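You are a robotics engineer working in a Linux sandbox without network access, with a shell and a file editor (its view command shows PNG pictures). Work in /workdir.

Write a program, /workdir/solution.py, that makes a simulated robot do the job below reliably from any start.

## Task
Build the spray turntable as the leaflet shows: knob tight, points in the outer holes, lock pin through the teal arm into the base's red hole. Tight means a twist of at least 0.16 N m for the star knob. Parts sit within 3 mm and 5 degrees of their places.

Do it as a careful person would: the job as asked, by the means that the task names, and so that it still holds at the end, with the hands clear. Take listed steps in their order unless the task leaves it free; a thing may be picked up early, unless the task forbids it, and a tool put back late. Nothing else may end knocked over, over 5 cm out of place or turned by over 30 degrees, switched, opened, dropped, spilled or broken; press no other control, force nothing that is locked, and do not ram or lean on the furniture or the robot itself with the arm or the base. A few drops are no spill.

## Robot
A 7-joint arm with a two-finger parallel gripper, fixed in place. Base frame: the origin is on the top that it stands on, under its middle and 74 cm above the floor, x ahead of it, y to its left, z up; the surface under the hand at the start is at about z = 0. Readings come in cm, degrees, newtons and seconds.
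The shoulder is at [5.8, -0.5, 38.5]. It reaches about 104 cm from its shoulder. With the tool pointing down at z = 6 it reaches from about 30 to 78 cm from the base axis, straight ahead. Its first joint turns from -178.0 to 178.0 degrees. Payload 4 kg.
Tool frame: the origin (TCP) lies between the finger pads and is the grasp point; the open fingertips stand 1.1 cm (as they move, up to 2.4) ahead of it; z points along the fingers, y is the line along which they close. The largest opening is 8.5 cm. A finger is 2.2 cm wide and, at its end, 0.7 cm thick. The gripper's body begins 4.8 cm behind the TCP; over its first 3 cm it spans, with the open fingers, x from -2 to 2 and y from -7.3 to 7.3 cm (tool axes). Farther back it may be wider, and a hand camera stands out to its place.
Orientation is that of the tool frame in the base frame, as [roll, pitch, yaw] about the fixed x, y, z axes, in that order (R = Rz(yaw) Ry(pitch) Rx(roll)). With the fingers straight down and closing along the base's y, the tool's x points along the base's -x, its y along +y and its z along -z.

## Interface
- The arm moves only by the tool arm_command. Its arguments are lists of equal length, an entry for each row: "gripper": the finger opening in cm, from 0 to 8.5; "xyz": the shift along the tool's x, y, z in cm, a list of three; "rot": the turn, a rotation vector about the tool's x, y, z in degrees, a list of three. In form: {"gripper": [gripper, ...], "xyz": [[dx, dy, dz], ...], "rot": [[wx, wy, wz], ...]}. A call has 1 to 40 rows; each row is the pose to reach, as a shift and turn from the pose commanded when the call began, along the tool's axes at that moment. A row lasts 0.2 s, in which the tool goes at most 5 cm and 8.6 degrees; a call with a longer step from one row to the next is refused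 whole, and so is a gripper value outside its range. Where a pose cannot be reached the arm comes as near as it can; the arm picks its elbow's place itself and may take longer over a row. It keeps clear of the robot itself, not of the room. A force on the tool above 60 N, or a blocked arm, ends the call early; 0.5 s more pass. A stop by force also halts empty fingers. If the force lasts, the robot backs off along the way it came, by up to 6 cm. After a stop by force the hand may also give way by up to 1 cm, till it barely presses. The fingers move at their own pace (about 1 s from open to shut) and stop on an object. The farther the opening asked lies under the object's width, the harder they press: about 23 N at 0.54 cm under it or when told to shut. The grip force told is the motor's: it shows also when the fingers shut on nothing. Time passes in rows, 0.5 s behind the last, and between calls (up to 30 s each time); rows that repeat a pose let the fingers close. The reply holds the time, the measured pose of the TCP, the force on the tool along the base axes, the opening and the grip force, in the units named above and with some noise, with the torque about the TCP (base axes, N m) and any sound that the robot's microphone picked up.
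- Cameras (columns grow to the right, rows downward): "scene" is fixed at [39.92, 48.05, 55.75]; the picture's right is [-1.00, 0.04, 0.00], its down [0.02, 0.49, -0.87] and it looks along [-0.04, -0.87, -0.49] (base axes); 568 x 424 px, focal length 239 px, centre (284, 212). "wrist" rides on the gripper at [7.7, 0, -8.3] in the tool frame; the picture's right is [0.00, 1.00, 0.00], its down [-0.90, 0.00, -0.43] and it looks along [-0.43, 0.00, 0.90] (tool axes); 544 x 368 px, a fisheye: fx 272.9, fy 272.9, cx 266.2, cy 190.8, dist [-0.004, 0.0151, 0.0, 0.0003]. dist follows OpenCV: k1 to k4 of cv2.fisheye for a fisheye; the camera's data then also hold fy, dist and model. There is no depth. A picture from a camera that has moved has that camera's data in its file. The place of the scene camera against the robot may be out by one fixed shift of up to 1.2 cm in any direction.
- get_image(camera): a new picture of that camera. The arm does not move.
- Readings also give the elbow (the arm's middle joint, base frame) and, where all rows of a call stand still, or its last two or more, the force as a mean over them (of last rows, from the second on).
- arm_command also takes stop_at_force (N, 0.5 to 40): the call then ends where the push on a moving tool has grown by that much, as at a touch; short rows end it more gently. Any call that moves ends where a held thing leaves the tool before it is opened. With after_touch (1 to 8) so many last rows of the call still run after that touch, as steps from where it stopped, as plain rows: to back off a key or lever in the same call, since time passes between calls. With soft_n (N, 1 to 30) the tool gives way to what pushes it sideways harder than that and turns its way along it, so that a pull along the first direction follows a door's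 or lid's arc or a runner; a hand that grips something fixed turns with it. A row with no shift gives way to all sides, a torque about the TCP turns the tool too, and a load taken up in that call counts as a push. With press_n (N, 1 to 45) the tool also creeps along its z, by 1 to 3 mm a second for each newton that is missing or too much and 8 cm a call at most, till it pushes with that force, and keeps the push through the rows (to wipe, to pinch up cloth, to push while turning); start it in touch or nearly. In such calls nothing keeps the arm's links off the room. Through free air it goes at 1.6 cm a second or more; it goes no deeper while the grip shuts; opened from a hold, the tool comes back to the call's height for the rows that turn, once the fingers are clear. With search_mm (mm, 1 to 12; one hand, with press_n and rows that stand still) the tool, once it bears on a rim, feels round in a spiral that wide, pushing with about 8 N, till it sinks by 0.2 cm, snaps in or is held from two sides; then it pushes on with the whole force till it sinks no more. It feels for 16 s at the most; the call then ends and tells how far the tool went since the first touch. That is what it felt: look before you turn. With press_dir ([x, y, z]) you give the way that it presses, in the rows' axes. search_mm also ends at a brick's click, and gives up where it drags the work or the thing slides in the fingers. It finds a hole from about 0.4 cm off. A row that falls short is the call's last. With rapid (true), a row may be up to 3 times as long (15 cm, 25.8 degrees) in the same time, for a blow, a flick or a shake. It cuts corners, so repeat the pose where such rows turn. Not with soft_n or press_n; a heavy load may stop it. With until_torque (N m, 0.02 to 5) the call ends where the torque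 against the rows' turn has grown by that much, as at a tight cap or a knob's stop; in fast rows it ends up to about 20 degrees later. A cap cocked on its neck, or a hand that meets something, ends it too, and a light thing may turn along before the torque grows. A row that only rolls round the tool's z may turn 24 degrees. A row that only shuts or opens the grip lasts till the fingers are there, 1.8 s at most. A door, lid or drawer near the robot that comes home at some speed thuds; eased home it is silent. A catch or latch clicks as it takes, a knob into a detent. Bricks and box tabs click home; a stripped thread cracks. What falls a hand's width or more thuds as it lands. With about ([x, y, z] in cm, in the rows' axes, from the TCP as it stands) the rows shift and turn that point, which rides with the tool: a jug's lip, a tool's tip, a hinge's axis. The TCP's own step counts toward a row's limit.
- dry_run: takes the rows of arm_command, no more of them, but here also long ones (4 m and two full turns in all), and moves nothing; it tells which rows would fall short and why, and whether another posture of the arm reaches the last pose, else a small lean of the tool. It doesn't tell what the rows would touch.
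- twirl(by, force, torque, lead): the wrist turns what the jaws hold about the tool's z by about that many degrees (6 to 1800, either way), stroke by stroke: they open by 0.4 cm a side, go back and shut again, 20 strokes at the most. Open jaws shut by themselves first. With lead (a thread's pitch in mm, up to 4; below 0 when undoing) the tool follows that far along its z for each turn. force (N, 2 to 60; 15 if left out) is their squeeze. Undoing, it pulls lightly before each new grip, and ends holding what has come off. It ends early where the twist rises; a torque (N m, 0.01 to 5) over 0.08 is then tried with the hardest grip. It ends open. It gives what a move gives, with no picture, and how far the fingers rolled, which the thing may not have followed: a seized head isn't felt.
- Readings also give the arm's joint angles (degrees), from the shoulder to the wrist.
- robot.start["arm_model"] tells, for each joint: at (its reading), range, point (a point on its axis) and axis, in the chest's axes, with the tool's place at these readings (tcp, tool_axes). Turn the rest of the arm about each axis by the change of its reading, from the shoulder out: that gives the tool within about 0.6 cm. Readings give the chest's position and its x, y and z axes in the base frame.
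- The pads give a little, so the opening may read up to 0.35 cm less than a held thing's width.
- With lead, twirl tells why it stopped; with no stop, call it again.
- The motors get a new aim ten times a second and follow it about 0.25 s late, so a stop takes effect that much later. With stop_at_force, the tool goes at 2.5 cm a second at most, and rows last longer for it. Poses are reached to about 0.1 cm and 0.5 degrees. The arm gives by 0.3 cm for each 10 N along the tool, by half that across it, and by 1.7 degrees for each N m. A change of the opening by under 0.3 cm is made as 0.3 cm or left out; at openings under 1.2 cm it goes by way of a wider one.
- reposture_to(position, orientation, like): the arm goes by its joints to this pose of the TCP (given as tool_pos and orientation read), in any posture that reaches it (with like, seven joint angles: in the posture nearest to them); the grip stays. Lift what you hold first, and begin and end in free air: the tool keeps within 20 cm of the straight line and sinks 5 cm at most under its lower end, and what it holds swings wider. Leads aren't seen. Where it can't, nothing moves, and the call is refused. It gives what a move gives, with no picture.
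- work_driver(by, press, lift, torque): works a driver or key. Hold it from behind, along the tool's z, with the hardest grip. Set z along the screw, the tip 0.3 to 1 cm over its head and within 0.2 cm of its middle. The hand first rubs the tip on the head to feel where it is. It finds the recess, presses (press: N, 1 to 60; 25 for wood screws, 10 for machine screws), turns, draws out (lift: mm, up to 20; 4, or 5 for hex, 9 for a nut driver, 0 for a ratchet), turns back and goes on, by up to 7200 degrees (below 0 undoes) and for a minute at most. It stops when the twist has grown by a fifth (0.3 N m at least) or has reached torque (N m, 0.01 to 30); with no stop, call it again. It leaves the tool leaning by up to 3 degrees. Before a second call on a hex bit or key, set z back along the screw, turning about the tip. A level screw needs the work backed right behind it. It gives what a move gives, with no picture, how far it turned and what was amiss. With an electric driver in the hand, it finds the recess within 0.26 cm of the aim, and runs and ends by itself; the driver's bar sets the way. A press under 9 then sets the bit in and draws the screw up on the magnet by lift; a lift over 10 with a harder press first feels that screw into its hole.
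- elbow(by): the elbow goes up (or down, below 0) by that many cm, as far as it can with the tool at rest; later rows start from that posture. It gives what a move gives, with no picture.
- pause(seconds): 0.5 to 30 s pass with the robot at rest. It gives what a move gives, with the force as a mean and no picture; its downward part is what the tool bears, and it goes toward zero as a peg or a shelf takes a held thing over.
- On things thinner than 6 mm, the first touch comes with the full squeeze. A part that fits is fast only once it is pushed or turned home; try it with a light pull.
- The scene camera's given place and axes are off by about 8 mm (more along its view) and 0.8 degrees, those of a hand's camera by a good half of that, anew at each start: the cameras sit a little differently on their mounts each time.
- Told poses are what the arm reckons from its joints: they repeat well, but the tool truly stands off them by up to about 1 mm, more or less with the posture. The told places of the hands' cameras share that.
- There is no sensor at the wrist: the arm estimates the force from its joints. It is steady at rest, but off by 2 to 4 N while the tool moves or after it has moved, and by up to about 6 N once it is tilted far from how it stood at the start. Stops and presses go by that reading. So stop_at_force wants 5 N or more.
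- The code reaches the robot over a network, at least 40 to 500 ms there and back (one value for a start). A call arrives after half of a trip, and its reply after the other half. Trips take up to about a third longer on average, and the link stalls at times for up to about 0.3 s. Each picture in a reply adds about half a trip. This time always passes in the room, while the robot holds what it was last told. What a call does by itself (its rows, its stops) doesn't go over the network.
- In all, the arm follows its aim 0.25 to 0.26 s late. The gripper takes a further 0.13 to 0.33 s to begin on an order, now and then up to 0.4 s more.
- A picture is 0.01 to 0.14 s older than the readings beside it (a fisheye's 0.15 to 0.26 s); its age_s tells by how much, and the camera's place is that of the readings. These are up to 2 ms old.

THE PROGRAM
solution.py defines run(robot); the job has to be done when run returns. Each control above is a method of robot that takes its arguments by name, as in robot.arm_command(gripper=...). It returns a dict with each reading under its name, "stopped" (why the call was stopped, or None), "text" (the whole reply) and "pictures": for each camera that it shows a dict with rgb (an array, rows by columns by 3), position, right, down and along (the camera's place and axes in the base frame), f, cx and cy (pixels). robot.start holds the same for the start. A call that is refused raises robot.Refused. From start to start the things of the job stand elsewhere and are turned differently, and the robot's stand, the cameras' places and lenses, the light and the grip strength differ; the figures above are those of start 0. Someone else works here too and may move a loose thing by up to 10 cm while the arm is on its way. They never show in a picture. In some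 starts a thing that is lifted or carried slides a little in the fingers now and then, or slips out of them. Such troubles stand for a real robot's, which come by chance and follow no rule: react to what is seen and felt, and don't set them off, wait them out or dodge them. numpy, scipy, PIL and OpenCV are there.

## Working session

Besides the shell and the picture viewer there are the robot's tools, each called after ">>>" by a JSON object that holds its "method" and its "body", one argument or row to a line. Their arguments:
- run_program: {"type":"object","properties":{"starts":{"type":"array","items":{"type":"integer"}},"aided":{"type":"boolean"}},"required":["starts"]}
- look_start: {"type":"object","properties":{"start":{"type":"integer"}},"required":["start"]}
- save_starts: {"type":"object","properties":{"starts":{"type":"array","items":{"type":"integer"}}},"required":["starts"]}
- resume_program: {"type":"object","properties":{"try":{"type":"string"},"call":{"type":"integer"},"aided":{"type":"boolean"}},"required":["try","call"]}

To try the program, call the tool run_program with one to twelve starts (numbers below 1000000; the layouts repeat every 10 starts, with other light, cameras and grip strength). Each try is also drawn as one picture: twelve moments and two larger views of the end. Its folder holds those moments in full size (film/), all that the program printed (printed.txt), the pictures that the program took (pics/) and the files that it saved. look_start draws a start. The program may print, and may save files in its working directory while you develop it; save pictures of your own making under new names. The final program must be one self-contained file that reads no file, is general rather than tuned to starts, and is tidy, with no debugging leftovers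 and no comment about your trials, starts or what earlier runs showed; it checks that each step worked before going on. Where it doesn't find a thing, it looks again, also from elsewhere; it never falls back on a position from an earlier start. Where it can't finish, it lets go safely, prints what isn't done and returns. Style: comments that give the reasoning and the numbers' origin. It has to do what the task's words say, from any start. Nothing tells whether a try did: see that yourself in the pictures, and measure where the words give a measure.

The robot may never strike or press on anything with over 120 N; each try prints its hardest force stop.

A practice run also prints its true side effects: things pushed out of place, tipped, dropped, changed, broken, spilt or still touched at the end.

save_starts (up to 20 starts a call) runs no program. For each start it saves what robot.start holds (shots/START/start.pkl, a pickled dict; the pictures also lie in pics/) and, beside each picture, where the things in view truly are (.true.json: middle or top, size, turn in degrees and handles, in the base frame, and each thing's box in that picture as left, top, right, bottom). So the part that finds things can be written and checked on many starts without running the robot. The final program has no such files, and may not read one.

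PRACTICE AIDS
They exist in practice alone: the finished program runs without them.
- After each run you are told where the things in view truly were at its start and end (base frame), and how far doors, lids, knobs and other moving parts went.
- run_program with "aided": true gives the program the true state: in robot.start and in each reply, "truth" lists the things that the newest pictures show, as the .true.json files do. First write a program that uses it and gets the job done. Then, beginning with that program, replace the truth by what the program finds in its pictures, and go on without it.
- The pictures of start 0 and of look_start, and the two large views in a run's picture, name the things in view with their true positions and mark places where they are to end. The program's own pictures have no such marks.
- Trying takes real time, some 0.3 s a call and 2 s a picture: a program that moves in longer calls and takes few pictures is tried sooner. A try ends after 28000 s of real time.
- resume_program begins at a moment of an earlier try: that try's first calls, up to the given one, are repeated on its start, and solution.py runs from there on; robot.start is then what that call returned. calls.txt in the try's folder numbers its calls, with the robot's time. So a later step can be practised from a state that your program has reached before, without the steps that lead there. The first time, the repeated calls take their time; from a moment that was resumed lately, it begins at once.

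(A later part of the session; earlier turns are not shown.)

```bash
cd /workdir; ls; cat src/a_shapes.py
```

```text
clean.py
crop.py
dev
e1.py
e10.py
e11.py
e2.py
e3.py
e4.py
e5.py
e6.py
e7.py
e8.py
e9.py
ed.py
lg.sh
mk.sh
mkexp.py
mont.py
o1.txt
o2.txt
pics
pk.py
runs
shots
solution.py
src
src_014
src_015
src_021
start0
t1.py
t10.py
t11.py
t12.py
t13.py
t14.py
t15.py
t16.py
t17.py
t18.py
t19.py
t2.py
t20.py
t21.py
t22.py
t23.py
t24.py
t25.py
t26.py
t27.py
t28.py
t29.py
t3.py
t30.py
t31.py
t32.py
t33.py
t34.py
t35.py
t36.py
t37.py
t38.py
t39.py
t4.py
t40.py
t41.py
t42.py
t43.py
t44.py
t45.py
t46.py
t5.py
t50.py
t51.py
t52.py
t53.py
t54.py
t55.py
t56.py
t57.py
t58.py
t59.py
t6.py
t60.py
t61.py
t62.py
t63.py
t7.py
t8.py
t9.py
tv.py
tw.py
v
"""Build the spray turntable in the leaflet's order.

The hand camera finds every part by its colour and outline, and looks again before each grip
and each fit. A box model of the work place picks grips and ways that touch nothing. Each step
is checked by what the fingers feel and by a picture; a step that fails is done again from a
fresh survey. Lengths are in cm, angles in degrees.
"""
import collections
import copy
import functools
import itertools

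import cv2
import numpy as np
from scipy.spatial.transform import Rotation


class Setback(Exception):
    """A step did not work; the message says what was seen or felt."""


# ---------------------------------------------------------------------------------------------
# Poses. The jaws always close along a level line, so five numbers place the hand or a thing:
# x, y, z, heading and lean. The axes are forward, left and up; a lean raises the forward axis.
# The hand's forward axis points to its camera, and its up axis away from the fingertips.

UP = np.array([0.0, 0.0, 1.0])
AS_TOOL = np.diag([1.0, -1.0, -1.0])


def wrap(angle):
    return (angle + 180) % 360 - 180


def level(heading):
    a = np.radians(heading)
    return np.stack([np.cos(a), np.sin(a), 0 * a], -1)


def axes(pose):
    lean = np.radians(pose[..., 4:])
    ahead = level(pose[..., 3])
    return np.stack([ahead * np.cos(lean) + UP * np.sin(lean), level(pose[..., 3] + 90),
                     UP * np.cos(lean) - ahead * np.sin(lean)], -1)


def pose_of(place, frame):
    heading = np.degrees(np.arctan2(-frame[0, 1], frame[1, 1]))
    return np.array([*place, heading, np.degrees(np.arctan2(frame[2, 0], frame[2, 2]))])


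def to_world(pose, points):
    return np.asarray(points, float) @ axes(pose).swapaxes(-1, -2) + pose[..., None, :3]


def to_local(pose, points):
    return (points - pose[:3]) @ axes(pose)


def moved(pose, ahead=0.0, left=0.0, up=0.0, turn=0.0, lean=0.0):
    shift = ahead * level(pose[3]) + left * level(pose[3] + 90) + up * UP
    return pose + [*shift, turn, lean]


def flipped(pose):
    """The same place for a thing that looks alike from both ends."""
    return np.array([*pose[:3], pose[3] + 180, -pose[4]])


def hold_of(hand, pose):
    """A thing's pose as the hand sees it."""
    return np.array([*to_local(hand, pose[:3]), wrap(pose[3] - hand[3]), pose[4] - hand[4]])


def carried(hand, hold):
    return np.concatenate([to_world(hand, [hold[:3]])[..., 0, :], hand[..., 3:] + hold[3:]], -1)


def hand_for(pose, hold):
    """The hand's pose that brings a thing, so held, to this pose."""
    hand = pose - hold
    hand[..., :3] = pose[..., :3] - (axes(hand) @ hold[..., :3, None])[..., 0]
    return hand


def apart(a, b):
    return np.linalg.norm(a[..., :2] - b[..., :2], axis=-1)


# ---------------------------------------------------------------------------------------------
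# Shapes. A box is its middle, its half sizes and the radius of its upright corners. An edge is
# a row of points, each with its direction, its outward normal and the depth of the wall below
# (negative if the wall is rounded off at the top).

def box(x0, x1, y0, y1, z0, z1, corner=0.0):
    low, high = np.sort([[x0, y0, z0], [x1, y1, z1]], 0)
    return np.array([*(high + low) / 2, *(high - low) / 2, corner])


def drum(radius, z0, z1, x=0.0, y=0.0):
    return box(x - radius, x + radius, y - radius, y + radius, z0, z1, radius)


def box_distance(b, points):
    q = np.abs(points - b[:3]) - b[3:6]
    x, y, z = q[..., 0] + b[6], q[..., 1] + b[6], q[..., 2]
    flat = np.hypot(np.maximum(x, 0), np.maximum(y, 0)) + np.minimum(np.maximum(x, y), 0) - b[6]
    return np.hypot(np.maximum(flat, 0), np.maximum(z, 0)) + np.minimum(np.maximum(flat, z), 0)


def box_skin(b, step):
    """Points on a box's surface, at most about a step apart."""
    ticks = [np.linspace(-1, 1, int(np.ceil(2 * half / step)) + 1) for half in b[3:6]]
    q = np.stack(np.meshgrid(*ticks), -1).reshape(-1, 3)
    q = q[np.abs(q).max(1) == 1]
    if b[6]:
        q[:, :2] /= np.maximum(np.linalg.norm(q[:, :2], axis=1, keepdims=True), 1)
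    return b[:3] + q * b[3:6]


def line(a, b, count, wall=0.0):
    """A straight edge; seen from above, its thing lies to the left of the way from a to b."""
    a, b = np.array(a, float), np.array(b, float)
    way = (b - a) / np.linalg.norm(b - a)
    points = a + (np.arange(count)[:, None] + 0.5) / count * (b - a)
    return np.hstack([points, np.tile([*way, *np.cross(way, UP), wall], (count, 1))])


def circle(radius, z, count, wall=0.0, x=0.0, hole=False):
    a = np.arange(count) * 360 / count
    points = level(a) * np.reshape(radius, (-1, 1)) + [x, 0, z]
    ways = np.roll(points, -1, 0) - np.roll(points, 1, 0)
    ways *= (-1 if hole else 1) / np.linalg.norm(ways, axis=1, keepdims=True)
    return np.hstack([points, ways, np.cross(ways, UP), np.full((count, 1), wall)])


def rectangle(half_x, half_y, z, counts, wall):
    c = [(-half_x, -half_y, z), (half_x, -half_y, z), (half_x, half_y, z), (-half_x, half_y, z)]
    return np.vstack([line(c[k], c[(k + 1) % 4], counts[k % 2], wall) for k in range(4)])


def lathe(*profile):
    """Points on a convex body of revolution with this (radius, z) profile."""
    return np.vstack([circle(radius, z, 36)[:, :3] for radius, z in profile])


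def straddle(edge, *gaps):
    """Pairs of spots, one inside and one outside of an edge."""
    return np.vstack([np.hstack([edge[:, :3] - gap * edge[:, 6:9], edge[:, :3] + gap * edge[:, 6:9]])
                      for gap in gaps])


class Model:
    """What a kind of thing looks like, what room it takes and how it is gripped.

    boxes: its bulk. edges, hulls: its crisp edges and its round, convex bodies.
    spots: by paint, pairs of spots of which the first has that paint and the second has not.
    rests: how it can lie, as (height over its support, lean, lowest and highest such support).
    period: the turn after which it looks the same, 0 if it is round. grain: the search step.
    width: across the grip. bite: how far the fingertips should reach past its origin.
    """

    def __init__(self, name, boxes, edges=(), hulls=(), spots=None, rests=(), period=0, grain=1.0,
                 width=0.0, bite=0.0):
        self.name, self.boxes, self.hulls, self.spots = name, boxes, hulls, spots
        self.edges = np.vstack([np.empty((0, 10)), *edges])
        self.rests, self.period, self.grain = rests, period, grain
        self.width, self.bite = width, bite
        self.skin = np.vstack([box_skin(b, 1.7) for b in boxes]) if width else None


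# All sizes of the job's things are measured from close pictures of the hand camera. The origin
# of a part is where it is gripped; that of the other things is on the table.

BORE, HOLE = 1.04, 0.41                              # radii of the holes for the spindle and for the pegs
RED_HOLE, INNER_HOLE, OUTER_HOLE = 5.5, 11.0, 15.0   # distances from the spindle
DISC_TOP, HUB_TOP, CROSS_TOP, STUD_TOP = 1.5, 3.2, 6.3, 8.1

BASE = Model(
    "base", [drum(8.5, 0, DISC_TOP), drum(2.2, DISC_TOP, HUB_TOP), drum(1.0, HUB_TOP, STUD_TOP)],
    [circle(8.5, DISC_TOP, 120, 1.05), circle(1.2, DISC_TOP, 24, x=RED_HOLE),
     circle(HOLE, DISC_TOP, 8, x=RED_HOLE)],
    spots={"dark": straddle(circle(8.5, 1.2, 18), 0.6, 1.5, 3.0),
           "red": straddle(circle(1.5, DISC_TOP, 8, x=RED_HOLE), 0.7)},
    rests=[(0, 0, 0, 0)], period=360, grain=1.5)

BOARD = Model(
    "bearing board", [box(-8, 8, -7, 7, 0, 0.7)] + [
        box(x - 1.2, x + 1.2, y - 2.1, y + 2.1, 0.7, 1.6) for x in (-4, 4) for y in (-3.6, 3.6)],
    [rectangle(8, 7, 0.7, (20, 20), 0.7)],
    spots={"wood": straddle(rectangle(8, 7, 0.6, (6, 6), 0), 0.4, 1.0)},
    rests=[(0, 0, 0, 0)], period=180, grain=1.2)

BLOCK = Model(
    "point block", [box(-8.5, 8.5, -6, 6, 0, 2.4)], [rectangle(8.5, 6, 2.4, (20, 16), 2.4)],
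    spots={"warm": straddle(rectangle(8.5, 6, 1.6, (6, 5), 0), 0.6, 1.4)},
    rests=[(0, 0, 0, 0)], period=180, grain=1.2)


def ring_model(name, radius, thickness, bite, **gaps):
    top = thickness / 2
    rims = np.vstack([circle(radius, top / 2, 17), circle(BORE, top / 2, 13, hole=True)])
    # Each ring's body is 0.4 cm thick. Its edges are rounded, so it looks a little slimmer.
    return Model(name, [drum(radius + 0.2, -top, top)],
                 [circle(radius - 0.015, 0.19, 48, 0.37), circle(BORE + 0.015, 0.19, 32, 0.37, hole=True)],
                 spots={paint: straddle(rims, *gaps[paint]) for paint in gaps}, rests=[(top, 0, 0, 7)],
                 grain=0.3, width=2 * radius, bite=top + bite)


# The rails leave 0.9 cm under a ring, so the fingertips can reach 0.6 cm below it. The washer
# is set down on the cross, where they can't: it is gripped less deep.
RACE = ring_model("bearing race", 1.98, 0.4, 0.6, grey=(0.13, 0.32))
CAGE = ring_model("roller cage", 1.94, 0.5, 0.6, yellow=(0.13, 0.32), brass=(0.3, 0.55))
NYLON = ring_model("nylon washer", 2.2, 0.4, 0.25, grey=(0.13, 0.32))


def arm_model(name, paint, bore_height, holes):
    rim = rectangle(17, 2, 0.9, (56, 10), 1.8)
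    edges = [rim[np.abs(rim[:, 0]) > 2.4], circle(BORE, bore_height, 24)]
    edges += [circle(HOLE, 0.9, 18, x=side * x) for x in holes for side in (1, -1)]
    return Model(name, [box(-17, 17, -2, 2, -0.9, 0.9)], edges,
                 spots={paint: straddle(rectangle(17, 2, 0.6, (10, 3), 0), 0.6, 1.5)},
                 rests=[(0.9, 0, 0, 2.5)], period=180, grain=1.2, width=4.0, bite=0.7)


TEAL = arm_model("teal arm", "teal", 0.0, (RED_HOLE, INNER_HOLE, OUTER_HOLE))
WOOD = arm_model("wooden arm", "wood", 0.9, (INNER_HOLE, OUTER_HOLE))
RINGS, BARS = (NYLON, RACE, CAGE), (TEAL, WOOD)

KNOB_DROP, PIN_DROP, PEG_DROP = 2.2, 6.7, 2.1   # from the origin down to the lower end

# The knob's six lobes have a rounded rim.
KNOB_RIM = circle(2.32 + 0.15 * np.cos(np.arange(72) * np.pi / 6), 0.22, 72, -0.7)
KNOB = Model(
    "star knob", [drum(2.35, -0.6, 0.6), drum(1.25, -KNOB_DROP, -0.6)], [KNOB_RIM],
    spots={"dark": straddle(KNOB_RIM[::3], 0.15, 0.4, 1.2) - np.tile(0.25 * UP, 2)},
    rests=[(KNOB_DROP, 0, 0, 7)], period=60, grain=0.5, width=4.68, bite=0.8)

PIN = Model(
    "lock pin", [drum(0.9, -1.1, 1.2), drum(0.37, -PIN_DROP, -1.1)],
    [circle(0.6, 1.2, 24)],
    [lathe((0.73, -1.2), (0.9, -0.6), (0.9, 0.75), (0.6, 1.2)),
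     lathe((0.39, -1.2), (0.39, -PIN_DROP + 0.2), (0.2, -PIN_DROP))],
    spots={"red": np.vstack([straddle(circle(r, z, 6), gap) for r, z, gap in
                             ((1.1, -0.8, 0.5), (1.1, 0.7, 0.5), (1.0, 0, 0.9))])},
    rests=[(PIN_DROP - 2.0, 0, 2.3, 2.5), (0.98, 85, 0, 7)], grain=0.4, width=1.8, bite=1.0)

POINT = Model(
    "painting point", [drum(1.2, -0.6, 1.2), drum(0.7, 1.2, 3.4), drum(0.35, -PEG_DROP, -0.6)],
    hulls=[lathe((1.2, -0.6), (1.2, 0.6), (0.15, 3.4)), lathe((0.35, -0.6), (0.35, -PEG_DROP))],
    spots={"orange": np.vstack([straddle(circle(r, z, 6), gap) for r, z, gap in
                                ((1.3, -0.4, 0.4), (1.3, 0.5, 0.4), (1.0, 1.7, 0.6), (1.0, 2.8, 0.95),
                                 (1.0, -1.6, 0.95))])},
    rests=[(0.6, 0, 2.3, 7), (PEG_DROP, 0, 0, 2), (1.33, 111, 0, 7)], grain=0.4, width=2.4, bite=0.45)

# The leaflet is an A3 sheet on a prop, with its origin in the middle of its lower edge. Its
# boxes are 1 cm too large, as it is only found roughly. The wall is somewhere behind it.
SHEET = np.array([-13.4, 0, 26.5])


def sheet_spots():
    def spot(across, rise):
        return [*(SHEET * rise + [0, across, 0])]

    pairs = []
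    for gap in (1.5, 3.5):
        pairs += [spot(y, gap / 25) + [gap, y, 0] for y in np.linspace(-17, 17, 10)]
        pairs += [spot(y, 1 - gap / 25) + spot(y, 1 + gap / 25) for y in np.linspace(-17, 17, 5)]
        pairs += [spot(s * (20 - gap), r) + spot(s * (21 + gap), r) for s in (1, -1) for r in np.linspace(0.1, 0.9, 7)]
    return np.array(pairs + [spot(y, r) + [5, y, 0] for y in np.linspace(-15, 15, 5) for r in (0.3, 0.5, 0.7)])


SHEET_CORNERS = [(0, 21, 0), SHEET + (0, 21, 0), SHEET - (0, 21, 0), (0, -21, 0), (0, 21, 0)]
LEAFLET = Model(
    "leaflet", [box(-21, 1 + SHEET[0] * k / 14, -22, 22, 0, SHEET[2] * (k + 1) / 14 + (k == 13))
                for k in range(14)] + [box(-60, -22, -150, 150, 0, 150)],
    [line(a, b, 30) for a, b in zip(SHEET_CORNERS, SHEET_CORNERS[1:])], spots={"print": sheet_spots()})

# The robot's own stand: foot, plate, column and pole.
STAND = Model("stand", [drum(13, 0, 6), box(-9, 12, -14, 21, 6, 10), drum(5, 10, 45, 6, 0),
                        drum(3, 10, 100, -5.5, 17)])


def tip_reach(opening):
    """How far the fingertips stand ahead of the TCP: the fingers swing on links as they shut."""
    return float(np.interp(opening, [0, 2.4, 4, 5.5, 7, 8.5], [2.42, 2.4, 2.26, 2.01, 1.64, 1.12]))


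def finger_model(opening):
    """The palm and both fingers with their links, and the edges of the pads as the hand camera sees them."""
    y, tip = opening / 2, -tip_reach(opening)
    boxes, edges, spots = [box(-3.8, 3.8, -4.3, 4.3, 7.8, 14)], [], []
    for s in (1, -1):
        inner, outer, end, root = s * (y + 0.02), s * (y + 0.67), tip + 0.31, tip + 3.72
        boxes += [box(-1.1, 1.1, inner, outer, tip, root),
                  box(-1.1, 1.1, outer, s * (y + 1.5), tip + 1, root),
                  box(-1.4, 1.4, s * max(y - 0.1, 0), s * (y + 3.2), root, tip + 6),
                  box(-2, 2, s * min(y, 1.6), s * min(y + 4.6, 7.3), tip + 6, tip + 11)]
        # The pad's corner is rounded, so its side ends 0.3 cm short of the tip.
        edges += [line((1.1, inner + s * 0.1, end), (1.1, outer - s * 0.1, end), 8),
                  line((0.7, inner, tip), (-0.8, inner, tip), 10),
                  line((-1.1, inner, end + 0.4), (-1.1, inner, root - 0.2), 14),
                  line((1.1, outer, end + 0.1), (1.1, outer, end + 0.7), 5),
                  line((1.1, inner + s * 0.25, root), (1.1, outer - s * 0.1, root), 5)]
        for gap in (0.08, 0.2):
            spots += [[-1.1, inner + s * gap, z, -1.1, inner - s * gap, z] for z in (tip + 1, tip + 2.5)]
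            spots += [[1.1 - gap, inner + s * w, end + gap, 1.1 + gap, inner + s * w, end - gap]
                      for w in (0.15, 0.4)]
    return Model("fingers", boxes, edges, spots={"shade": np.array(spots)}, width=8.5)


class Thing:
    def __init__(self, model, pose=None):
        self.model, self.pose = model, pose
        self.seat = None   # set once it is built in
        self.last_seen = None

    def lose(self):
        if self.pose is not None:
            self.last_seen, self.pose = self.pose, None

    def distance(self, points):
        local = to_local(self.pose, points)
        return np.min([box_distance(b, local) for b in self.model.boxes], 0)


def support(things, points, radius):
    """The height of what a small thing of this radius would lie on at these places."""
    height = np.zeros(len(points))
    for thing in things:
        if thing.model in (BASE, BOARD, BLOCK, TEAL, WOOD):
            local = to_local(thing.pose, points) * [1, 1, 0]
            for b in thing.model.boxes[:1 if thing.model is BASE else None]:
                over = box_distance(b, local + UP * b[2]) < radius - 0.3
                height[over] = np.maximum(height[over], thing.pose[2] + b[2] + b[5])
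    return height
```

```bash
cd /workdir; wc src/*.py; head -c 29000 src/b_vision.py
```

```text
  338  2261 15311 src/a_shapes.py
  333  2335 18113 src/b_vision.py
  292  2093 15747 src/c_ways.py
   96   389  4150 src/d_arm.py
  686  3979 35361 src/e_job.py
 1745 11057 88682 total
# ---------------------------------------------------------------------------------------------
# Pictures.

# The hand camera's nominal place and axes (right, down, along) on the hand, as the robot tells.
CAMERA_PLACE = np.array([7.68, 0, 8.25])
CAMERA_AXES = np.array([[0, -1, 0], [-0.9027, 0, 0.4303], [-0.4303, 0, -0.9027]]).T


def ramp(value, none, full):
    return np.clip((value - none) / (full - none), 0, 1)


class View:
    """One picture with its camera. The mount (a shift and a turn) corrects the told camera."""

    def __init__(self, picture, mount=np.zeros(6)):
        self.picture = picture
        told = np.array([picture["right"], picture["down"], picture["along"]]).T
        self.told = Rotation.from_matrix(told).as_matrix()
        frame = self.told @ CAMERA_AXES.T
        self.hand = pose_of(picture["position"] - frame @ CAMERA_PLACE, frame)
        self.set_mount(mount)
        rgb = cv2.GaussianBlur(picture["rgb"].astype(np.float32), (0, 0), 0.7) + 4
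        rows, columns = np.indices(rgb.shape[:2])
        # The fisheye's picture is black beyond about 63 degrees from its axis.
        radius = np.hypot(columns - picture["cx"], rows - picture["cy"]) / picture["f"]
        self.hidden = np.uint8((radius > 1.09) & ("dist" in picture))
        self.hidden[[0, -1]] = self.hidden[:, [0, -1]] = 1
        self.rgb = rgb / self.white(rgb)
        self.paints = self.sort_paints()

    def set_mount(self, mount):
        self.place = self.picture["position"] + self.told @ mount[:3]
        self.axes = self.told @ Rotation.from_rotvec(np.radians(mount[3:])).as_matrix()
        return self

    def white(self, rgb):
        """The table is neutral and the brightest large thing in view: it shows the light."""
        colours = rgb[(self.hidden == 0) & (rgb.max(2) < 254) & (rgb.min(2) > 0.75 * rgb.max(2))]
        return np.median(colours[colours[:, 2] >= np.percentile(colours[:, 2], 75)], 0)

    def sort_paints(self):
        """Maps of how much each pixel looks like a paint. Colour ratios don't change with the
        light; each limit lies midway between the ratios of the things that it has to tell apart."""
        r, g, b = np.log(self.rgb).transpose(2, 0, 1)
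        red, blue, light = r - g, b - g, (r + g + b) / 3
        warm = ramp(blue, -0.09, -0.18)
        detail = np.abs(light - cv2.GaussianBlur(light, (0, 0), 2.5))
        return {"teal": ramp(red, -0.2, -0.35),
                "warm": warm,
                "wood": warm * ramp(red, 0.5, 0.35),
                "brass": 10 * ramp(-blue - 2 * red, 0, 0.4) * ramp(blue, -0.14, -0.26),
                "yellow": cv2.dilate(ramp(blue, -0.15, -0.25) * ramp(red, 0.26, 0.18), np.ones((3, 3))),
                "grey": 1 - 0.7 * warm,
                "orange": ramp(red, 0.35, 0.52) * ramp(blue, -0.33, -0.5),
                "red": ramp(red, 0.25, 0.5) * ramp(blue + 0.5 * red, -0.05, 0.1),
                "dark": ramp(light, -0.3, -0.45) * ramp(blue, -0.13, -0.06) * ramp(abs(red), 0.3, 0.2),
                "shade": ramp(light, -0.3, -0.8),
                "print": ramp(cv2.GaussianBlur(detail, (0, 0), 4), 0.012, 0.035)}

    def project(self, points):
        q = (points - self.place) @ self.axes
        lens = self.picture
        if "dist" in lens:
            off_axis = np.hypot(q[..., 0], q[..., 1]) + 1e-9
            angle = np.arctan2(off_axis, q[..., 2])
            scale = angle * np.polyval([*lens["dist"][::-1], 1], angle ** 2) / off_axis
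        else:
            scale = 1 / np.maximum(q[..., 2], 1e-3)
        return q[..., :2] * scale[..., None] * [lens["f"], lens.get("fy", lens["f"])] + [lens["cx"], lens["cy"]]

    def pixels(self, points):
        last = np.array(self.hidden.shape[::-1]) - 1
        uv = np.clip(np.rint(self.project(points)), 0, last).astype(int)
        return uv[..., 0], uv[..., 1], self.hidden[uv[..., 1], uv[..., 0]] == 0

    def hide(self, pose, boxes, margin=2):
        """Mark what these boxes cover in the picture as unknown."""
        for b in boxes:
            points = to_world(pose, box_skin(b, max(b[3:6]) / 8))
            points = points[(points - self.place) @ self.axes[:, 2] > 0.5]
            if len(points) > 2:
                hull = cv2.convexHull(np.int32(np.clip(self.project(points), -3000, 3000)))
                cv2.fillConvexPoly(self.hidden, hull, 1)
                cv2.polylines(self.hidden, [hull], True, 1, 2 * margin)

    def outline(self, model, pose, covers):
        """Points of the model that should show as edges, and their normals in the picture."""
        def pixel(points):
            return self.project(to_world(pose, points))

        top, way, out, wall = np.split(model.edges, [3, 6, 9], 1)
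        foot = top - np.abs(wall) * UP
        way = pixel(top + 0.01 * way) - pixel(top)
        # A wall that faces the camera ends at its foot; its top blurs into that unless it is tall.
        facing = (np.sum(out * (to_local(pose, self.place) - top), 1) > 0) & (wall[:, 0] != 0)
        (du, dv), (wu, wv) = (pixel(foot) - pixel(top)).T, way.T
        crisp = ~facing | (np.abs(du * wv - dv * wu) > 3 * np.hypot(wu, wv)) & (wall[:, 0] > 0)
        points, ways = [top[crisp], foot[facing]], [way[crisp], way[facing]]
        hulls = [cv2.convexHull(np.float32(pixel(body)), returnPoints=False)[:, 0] for body in model.hulls]
        for body, hull in zip(model.hulls, hulls):
            loop = body[[*hull, hull[0]]]
            run = np.cumsum([0, *np.linalg.norm(np.diff(pixel(loop), axis=0), axis=1)])
            at = np.arange(0.5, run[-1] - 0.5, 2.0)
            here, onward = (np.stack([np.interp(s, run, c) for c in loop.T], 1) for s in (at, at + 0.4))
            free = np.ones(len(at), bool)
            for other, corners in zip(model.hulls, hulls):
                if other is not body:
                    polygon = np.float32(pixel(other[corners]))
                    free &= [cv2.pointPolygonTest(polygon, tuple(p), True) < -1.5 for p in pixel(here)]
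            points.append(here[free])
            ways.append((pixel(onward) - pixel(here))[free])
        points, ways = np.vstack(points), np.vstack(ways)
        world = to_world(pose, points)
        seen = self.pixels(world)[2]
        sight = self.place - world
        sight /= np.linalg.norm(sight, axis=1, keepdims=True)
        rays = world[:, None] + sight[:, None] * np.arange(0.6, 12, 0.5)[:, None]
        for thing in covers:
            seen &= thing.distance(rays).min(1) > 0.1
        normals = ways[:, ::-1] * [1, -1] / (np.linalg.norm(ways, axis=1, keepdims=True) + 1e-12)
        return points[seen], normals[seen]

    def edge_offsets(self, pixels, normals, reach):
        """How far along each normal the best edge within reach lies; NaN where there is none."""
        if not len(pixels):
            return np.empty(0)
        steps = np.arange(-reach - 1, reach + 1.01, 0.25)
        across = pixels[:, None] + steps[:, None] * normals[:, None]
        beside = normals[:, None, ::-1] * [1, -1]
        profile = np.mean([cv2.remap(self.rgb, np.float32(across + k * beside), None, cv2.INTER_CUBIC,
                                     borderMode=cv2.BORDER_REPLICATE) for k in (-1, 0, 1)], 0)
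        slope = np.linalg.norm(profile[:, 4:] - profile[:, :-4], axis=-1)
        before, at, after, steps = slope[:, :-2], slope[:, 1:-1], slope[:, 2:], steps[3:-3]
        # A step of 2.5 % of the table's brightness per pixel stands clear of the cameras' grain.
        peaks = (at >= before) & (at > after) & (at > 0.025)
        merit = peaks * np.sqrt(at) * np.exp(-0.5 * (steps / reach) ** 2)
        best = np.arange(len(merit)), merit.argmax(1)
        bend = np.minimum(before[best] - 2 * at[best] + after[best], -1e-9)
        return np.where(merit[best] > 0, steps[best[1]] + 0.125 * (before[best] - after[best]) / bend, np.nan)


def likeness(model, poses, views):
    """From 0 to 1: how well the paints in the pictures agree with the model at each pose."""
    if len(poses) > 4000:
        return np.concatenate([likeness(model, part, views) for part in np.array_split(poses, 2)])
    total, count, spots = np.zeros(len(poses)), np.zeros(len(poses)), 0
    for paint, pairs in model.spots.items():
        points = to_world(poses, pairs.reshape(-1, 3))
        spots += len(pairs)
        for view in views:
            column, row, seen = view.pixels(points)
            values = view.paints[paint][row, column]
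            step = np.clip(values[:, ::2] - values[:, 1::2], -1, 1)
            if paint in ("grey", "yellow"):
                # A shiny ring takes on any shade, also that of its ground: any contrast counts.
                colours = view.rgb[row, column]
                contrast = np.linalg.norm(colours[:, ::2] - colours[:, 1::2], axis=-1)
                step = values[:, ::2] * ramp(contrast, 0.04, 0.2)
            seen = seen[:, ::2] & seen[:, 1::2]
            total += (step * seen).sum(1)
            count += seen.sum(1)
    # A thing of which little is in view earns little.
    return total / np.maximum(count, 0.55 * spots)


def polish(model, pose, views, steps):
    """Climb to the best likeness nearby, by these steps (see moved) and then by finer ones."""
    moves = np.array(list(itertools.product(*[(0, -s, s) if s else (0,) for s in steps])))
    for scale in (1, 1, 0.5, 0.5, 0.25):
        poses = np.array([moved(pose, *move) for move in moves * scale])
        scores = likeness(model, poses, views)
        pose = poses[scores.argmax()]
    return scores.max(), pose


def search(model, views, middle, radius, others):
    """The likeliest poses of the model within a radius, best first, as (likeness, pose)."""
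    ticks = np.arange(-int(radius / model.grain), int(radius / model.grain) + 1) * model.grain
    places = np.stack(np.meshgrid(ticks, ticks, [0.0]), -1).reshape(-1, 3)
    places = places[np.linalg.norm(places, axis=1) <= radius] + [*middle[:2], 0]
    floor = support(others, places, model.width / 2) if model.width else np.zeros(len(places))
    if model in BARS:
        floor[:] = 0
    found = []
    for height, lean, lowest, highest in model.rests:
        seeds = (places + (floor + height)[:, None] * UP)[(floor >= lowest) & (floor <= highest)]
        for thing in others:
            if not thing.seat or thing.model in (POINT, PIN, KNOB, NYLON):
                if bool(thing.model.width) == bool(model.width):
                    seeds = seeds[apart(seeds, thing.pose) > 1.8]
            if thing.model is BASE and model in RINGS:
                seeds = seeds[apart(seeds, thing.pose) > 3]
            if thing.model in (STAND, LEAFLET):
                seeds = seeds[thing.distance(seeds) > -0.5]
        period = 360 if lean else model.period
        turn = 10 if model.grain > 1 else 20
        paint = next(iter(model.spots))
        if model not in RINGS:
            # Only places with some of the paint about them are worth the full test.
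            about = seeds[:, None] + model.spots[paint][::4, :3].clip(-2.5, 2.5) * [1, 1, 0]
            hits = np.zeros(len(seeds))
            for view in views:
                column, row, seen = view.pixels(about)
                hits = np.maximum(hits, (view.paints[paint][row, column] * seen).mean(1))
            seeds = seeds[hits > 0.25]
        poses = np.array([[*seed, heading, lean] for seed in seeds for heading in range(0, period or 1, turn)])
        scores = likeness(model, poses, views) if len(poses) else np.zeros(1)
        for _ in range(3):
            if scores.max() > 0.15:
                best = poses[scores.argmax()]
                step = model.grain / 2
                found.append(polish(model, best, views, (step, step, 0, turn / 3 * bool(period), 0)))
                scores[apart(poses, best) < 3 * model.grain + 1] = 0
    return sorted(found, key=lambda pair: -pair[0])


def find_leaflet(views, base):
    """The leaflet stands near the work and faces it. Returns its pose and its outline's share."""
    poses = np.array([[*(base[:3] + level(side) * distance), side + 180 + turn, 0]
                      for distance in np.arange(9, 45, 2.0) for side in np.arange(0, 360, 120 / distance)
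                      for turn in range(-72, 73, 8)])
    steps = (1.5, 1.5, 0, 5, 0)
    pose = polish(LEAFLET, poses[likeness(LEAFLET, poses, views).argmax()], views, steps)[1]
    # The lines between its panels look like its sides, so places further along it are tried too.
    starts = [polish(LEAFLET, moved(pose, left=left), views, steps)[1] for left in (0, -4, 4, -8, 8, -12, 12)]
    fits = [fit(LEAFLET, start, views, steps, reaches=(10, 8, 5, 3, 2)) for start in starts]
    return max(fits, key=lambda pair: pair[1] + likeness(LEAFLET, pair[0][None], views)[0])


def settle(scene, spread, covers, reaches):
    """Fit models to the edges in pictures.

    scene(q) lists (view, model, pose) for the unknowns q, which are expected within their spread
    of 0. Returns q and the share of the visible outline that lies within a pixel of an edge.
    """
    q, spread = np.zeros(len(spread)), np.maximum(spread, 1e-4)
    for reach in reaches:
        marks, sought = [], 0
        for view, model, pose in scene(q):
            points, normals = view.outline(model, pose, covers)
            pixels = view.project(to_world(pose, points))
            offsets = view.edge_offsets(pixels, normals, reach)
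            found = ~np.isnan(offsets)
            marks.append((points[found], normals[found], (np.sum(pixels * normals, 1) + offsets)[found]))
            sought += len(points)

        def misfit(q):
            return np.concatenate([np.sum(view.project(to_world(pose, points)) * normals, 1) - edge
                                   for (view, _, pose), (points, normals, edge) in zip(scene(q), marks)])

        error = misfit(q)
        if len(error) < 12:
            return q, 0.0
        slopes = np.stack([misfit(q + step) - error for step in np.eye(len(q)) * 1e-3], 1) * 1e3
        for _ in range(5):
            # Neighbouring edge points err together, so the outline counts as a dozen readings
            # of 0.35 px for each picture. Stray edges are weighted down.
            weight = 100 * len(marks) / len(error) / (1 + (error / max(0.4, reach / 4)) ** 2)
            step = -np.linalg.solve(slopes.T * weight @ slopes + np.diag(spread ** -2.0),
                                    slopes.T @ (weight * error) + q / spread ** 2)
            q, error = q + step, error + slopes @ step
    return q, np.sum(np.abs(error) < 1) / sought


def fit(model, pose, views, spread, covers=(), reaches=(5, 3, 2, 1.5)):
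    q, share = settle(lambda q: [(view, model, moved(pose, *q)) for view in views], spread, covers, reaches)
    return moved(pose, *q), share


def best_fit(model, starts, views, spread, covers=()):
    """Edges only pull from a few pixels off, so several starts are tried; the first is favoured."""
    best = fit(model, starts[0], views, spread, covers)
    for start in starts[1:]:
        if best[1] < 0.93:
            pose, share = fit(model, start, views, spread, covers)
            best = (pose, share) if share > best[1] + 0.03 else best
    return best


def measure(model, seed, views, others):
    """Fit a loose thing. One that has fallen may lie propped on another, so it is also tried
    raised and tilted, which has to fit clearly better."""
    covers = [other for other in others if other.model in (BLOCK, BASE)]
    turn = 6 * bool(model.period or abs(seed[4]) > 3)
    shifts = [(0, 0)]
    if not model.width:
        shifts += [(-0.6, 0), (0.6, 0), (0, -1), (0, 1), (-1.3, 0), (1.3, 0)]
    elif model in BARS:
        shifts += [(-0.6, 0), (0.6, 0)]
    elif len(views) == 1:
        shifts += [(-0.12, 0), (0.12, 0), (0, -0.12), (0, 0.12)]
    starts = [moved(seed, *shift) for shift in shifts]
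    pose, share = best_fit(model, starts, views, (0.5, 0.5, 0, turn, 0), covers)
    propped = pose, 0
    if model in BARS and share < 0.9:
        starts = [moved(pose, up=up, lean=lean) for up, lean in ((0, 0), (1, 3), (1, -3), (2, 7), (2, -7))]
        propped = best_fit(model, starts, views, (0.5, 0.5, 1, turn, 4), covers)
    elif model in RINGS and share < 0.8 and len(views) == 1:
        # A ring can only tilt where something higher is under its rim than under its middle.
        if support(others, pose[None, :3], model.width / 2 + 0.3) > support(others, pose[None, :3], 0.1):
            starts = [np.array([*seed[:3], heading, 15]) for heading in range(0, 360, 45)]
            propped = best_fit(model, [seed] * bool(seed[4]) + starts, views, (0.5, 0.5, 0.7, 40, 12), covers)
    # A ring that is nearly level, but at another height, would only be a ring of another size.
    if propped[1] > share + 0.12 and (model in BARS or abs(propped[0][4]) > 10):
        return propped
    return pose, share


def calibrate(views, openings, base):
    """The hand camera's true mount. The pads, which ride with it, fix its place; the base, seen
    from afar at several headings, fixes its turn."""
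    fingers = [finger_model(opening) for opening in openings]
    # A shift of the camera looks like the opposite shift of the fingers.
    ticks = np.arange(-1.3, 1.31, 0.07)
    shifts = np.array(list(itertools.product(ticks, ticks, np.arange(-1.8, 1.81, 0.3))))
    scores = sum(likeness(model, view.hand - np.pad(shifts @ view.told.T, ((0, 0), (0, 2))), [view])
                 for view, model in zip(views, fingers))
    rough = np.array([*shifts[scores.argmax()], 0, 0, 0])

    def pads(q):
        return [(copy.copy(view).set_mount(rough + q[:6]), model, view.hand) for view, model in zip(views, fingers)]

    def pads_and_base(q):
        return pads(q) + [(view, BASE, moved(base, q[6], q[7], 0, q[8])) for view, _, _ in pads(q)]

    q, share = settle(pads, [0.4, 0.4, 0.6, 0.5, 0.5, 0.5], (), (5, 4, 3, 2))
    rough = rough + q
    base = polish(BASE, base, [view.set_mount(rough) for view in views], (0.5, 0.5, 0, 5, 0))[1]
    q, _ = settle(pads_and_base, [0.4, 0.4, 0.4, 0.8, 0.8, 0.8, 1, 1, 10], (), (6, 4, 3, 2, 1.5, 1.5))
    return rough + q[:6], share
```

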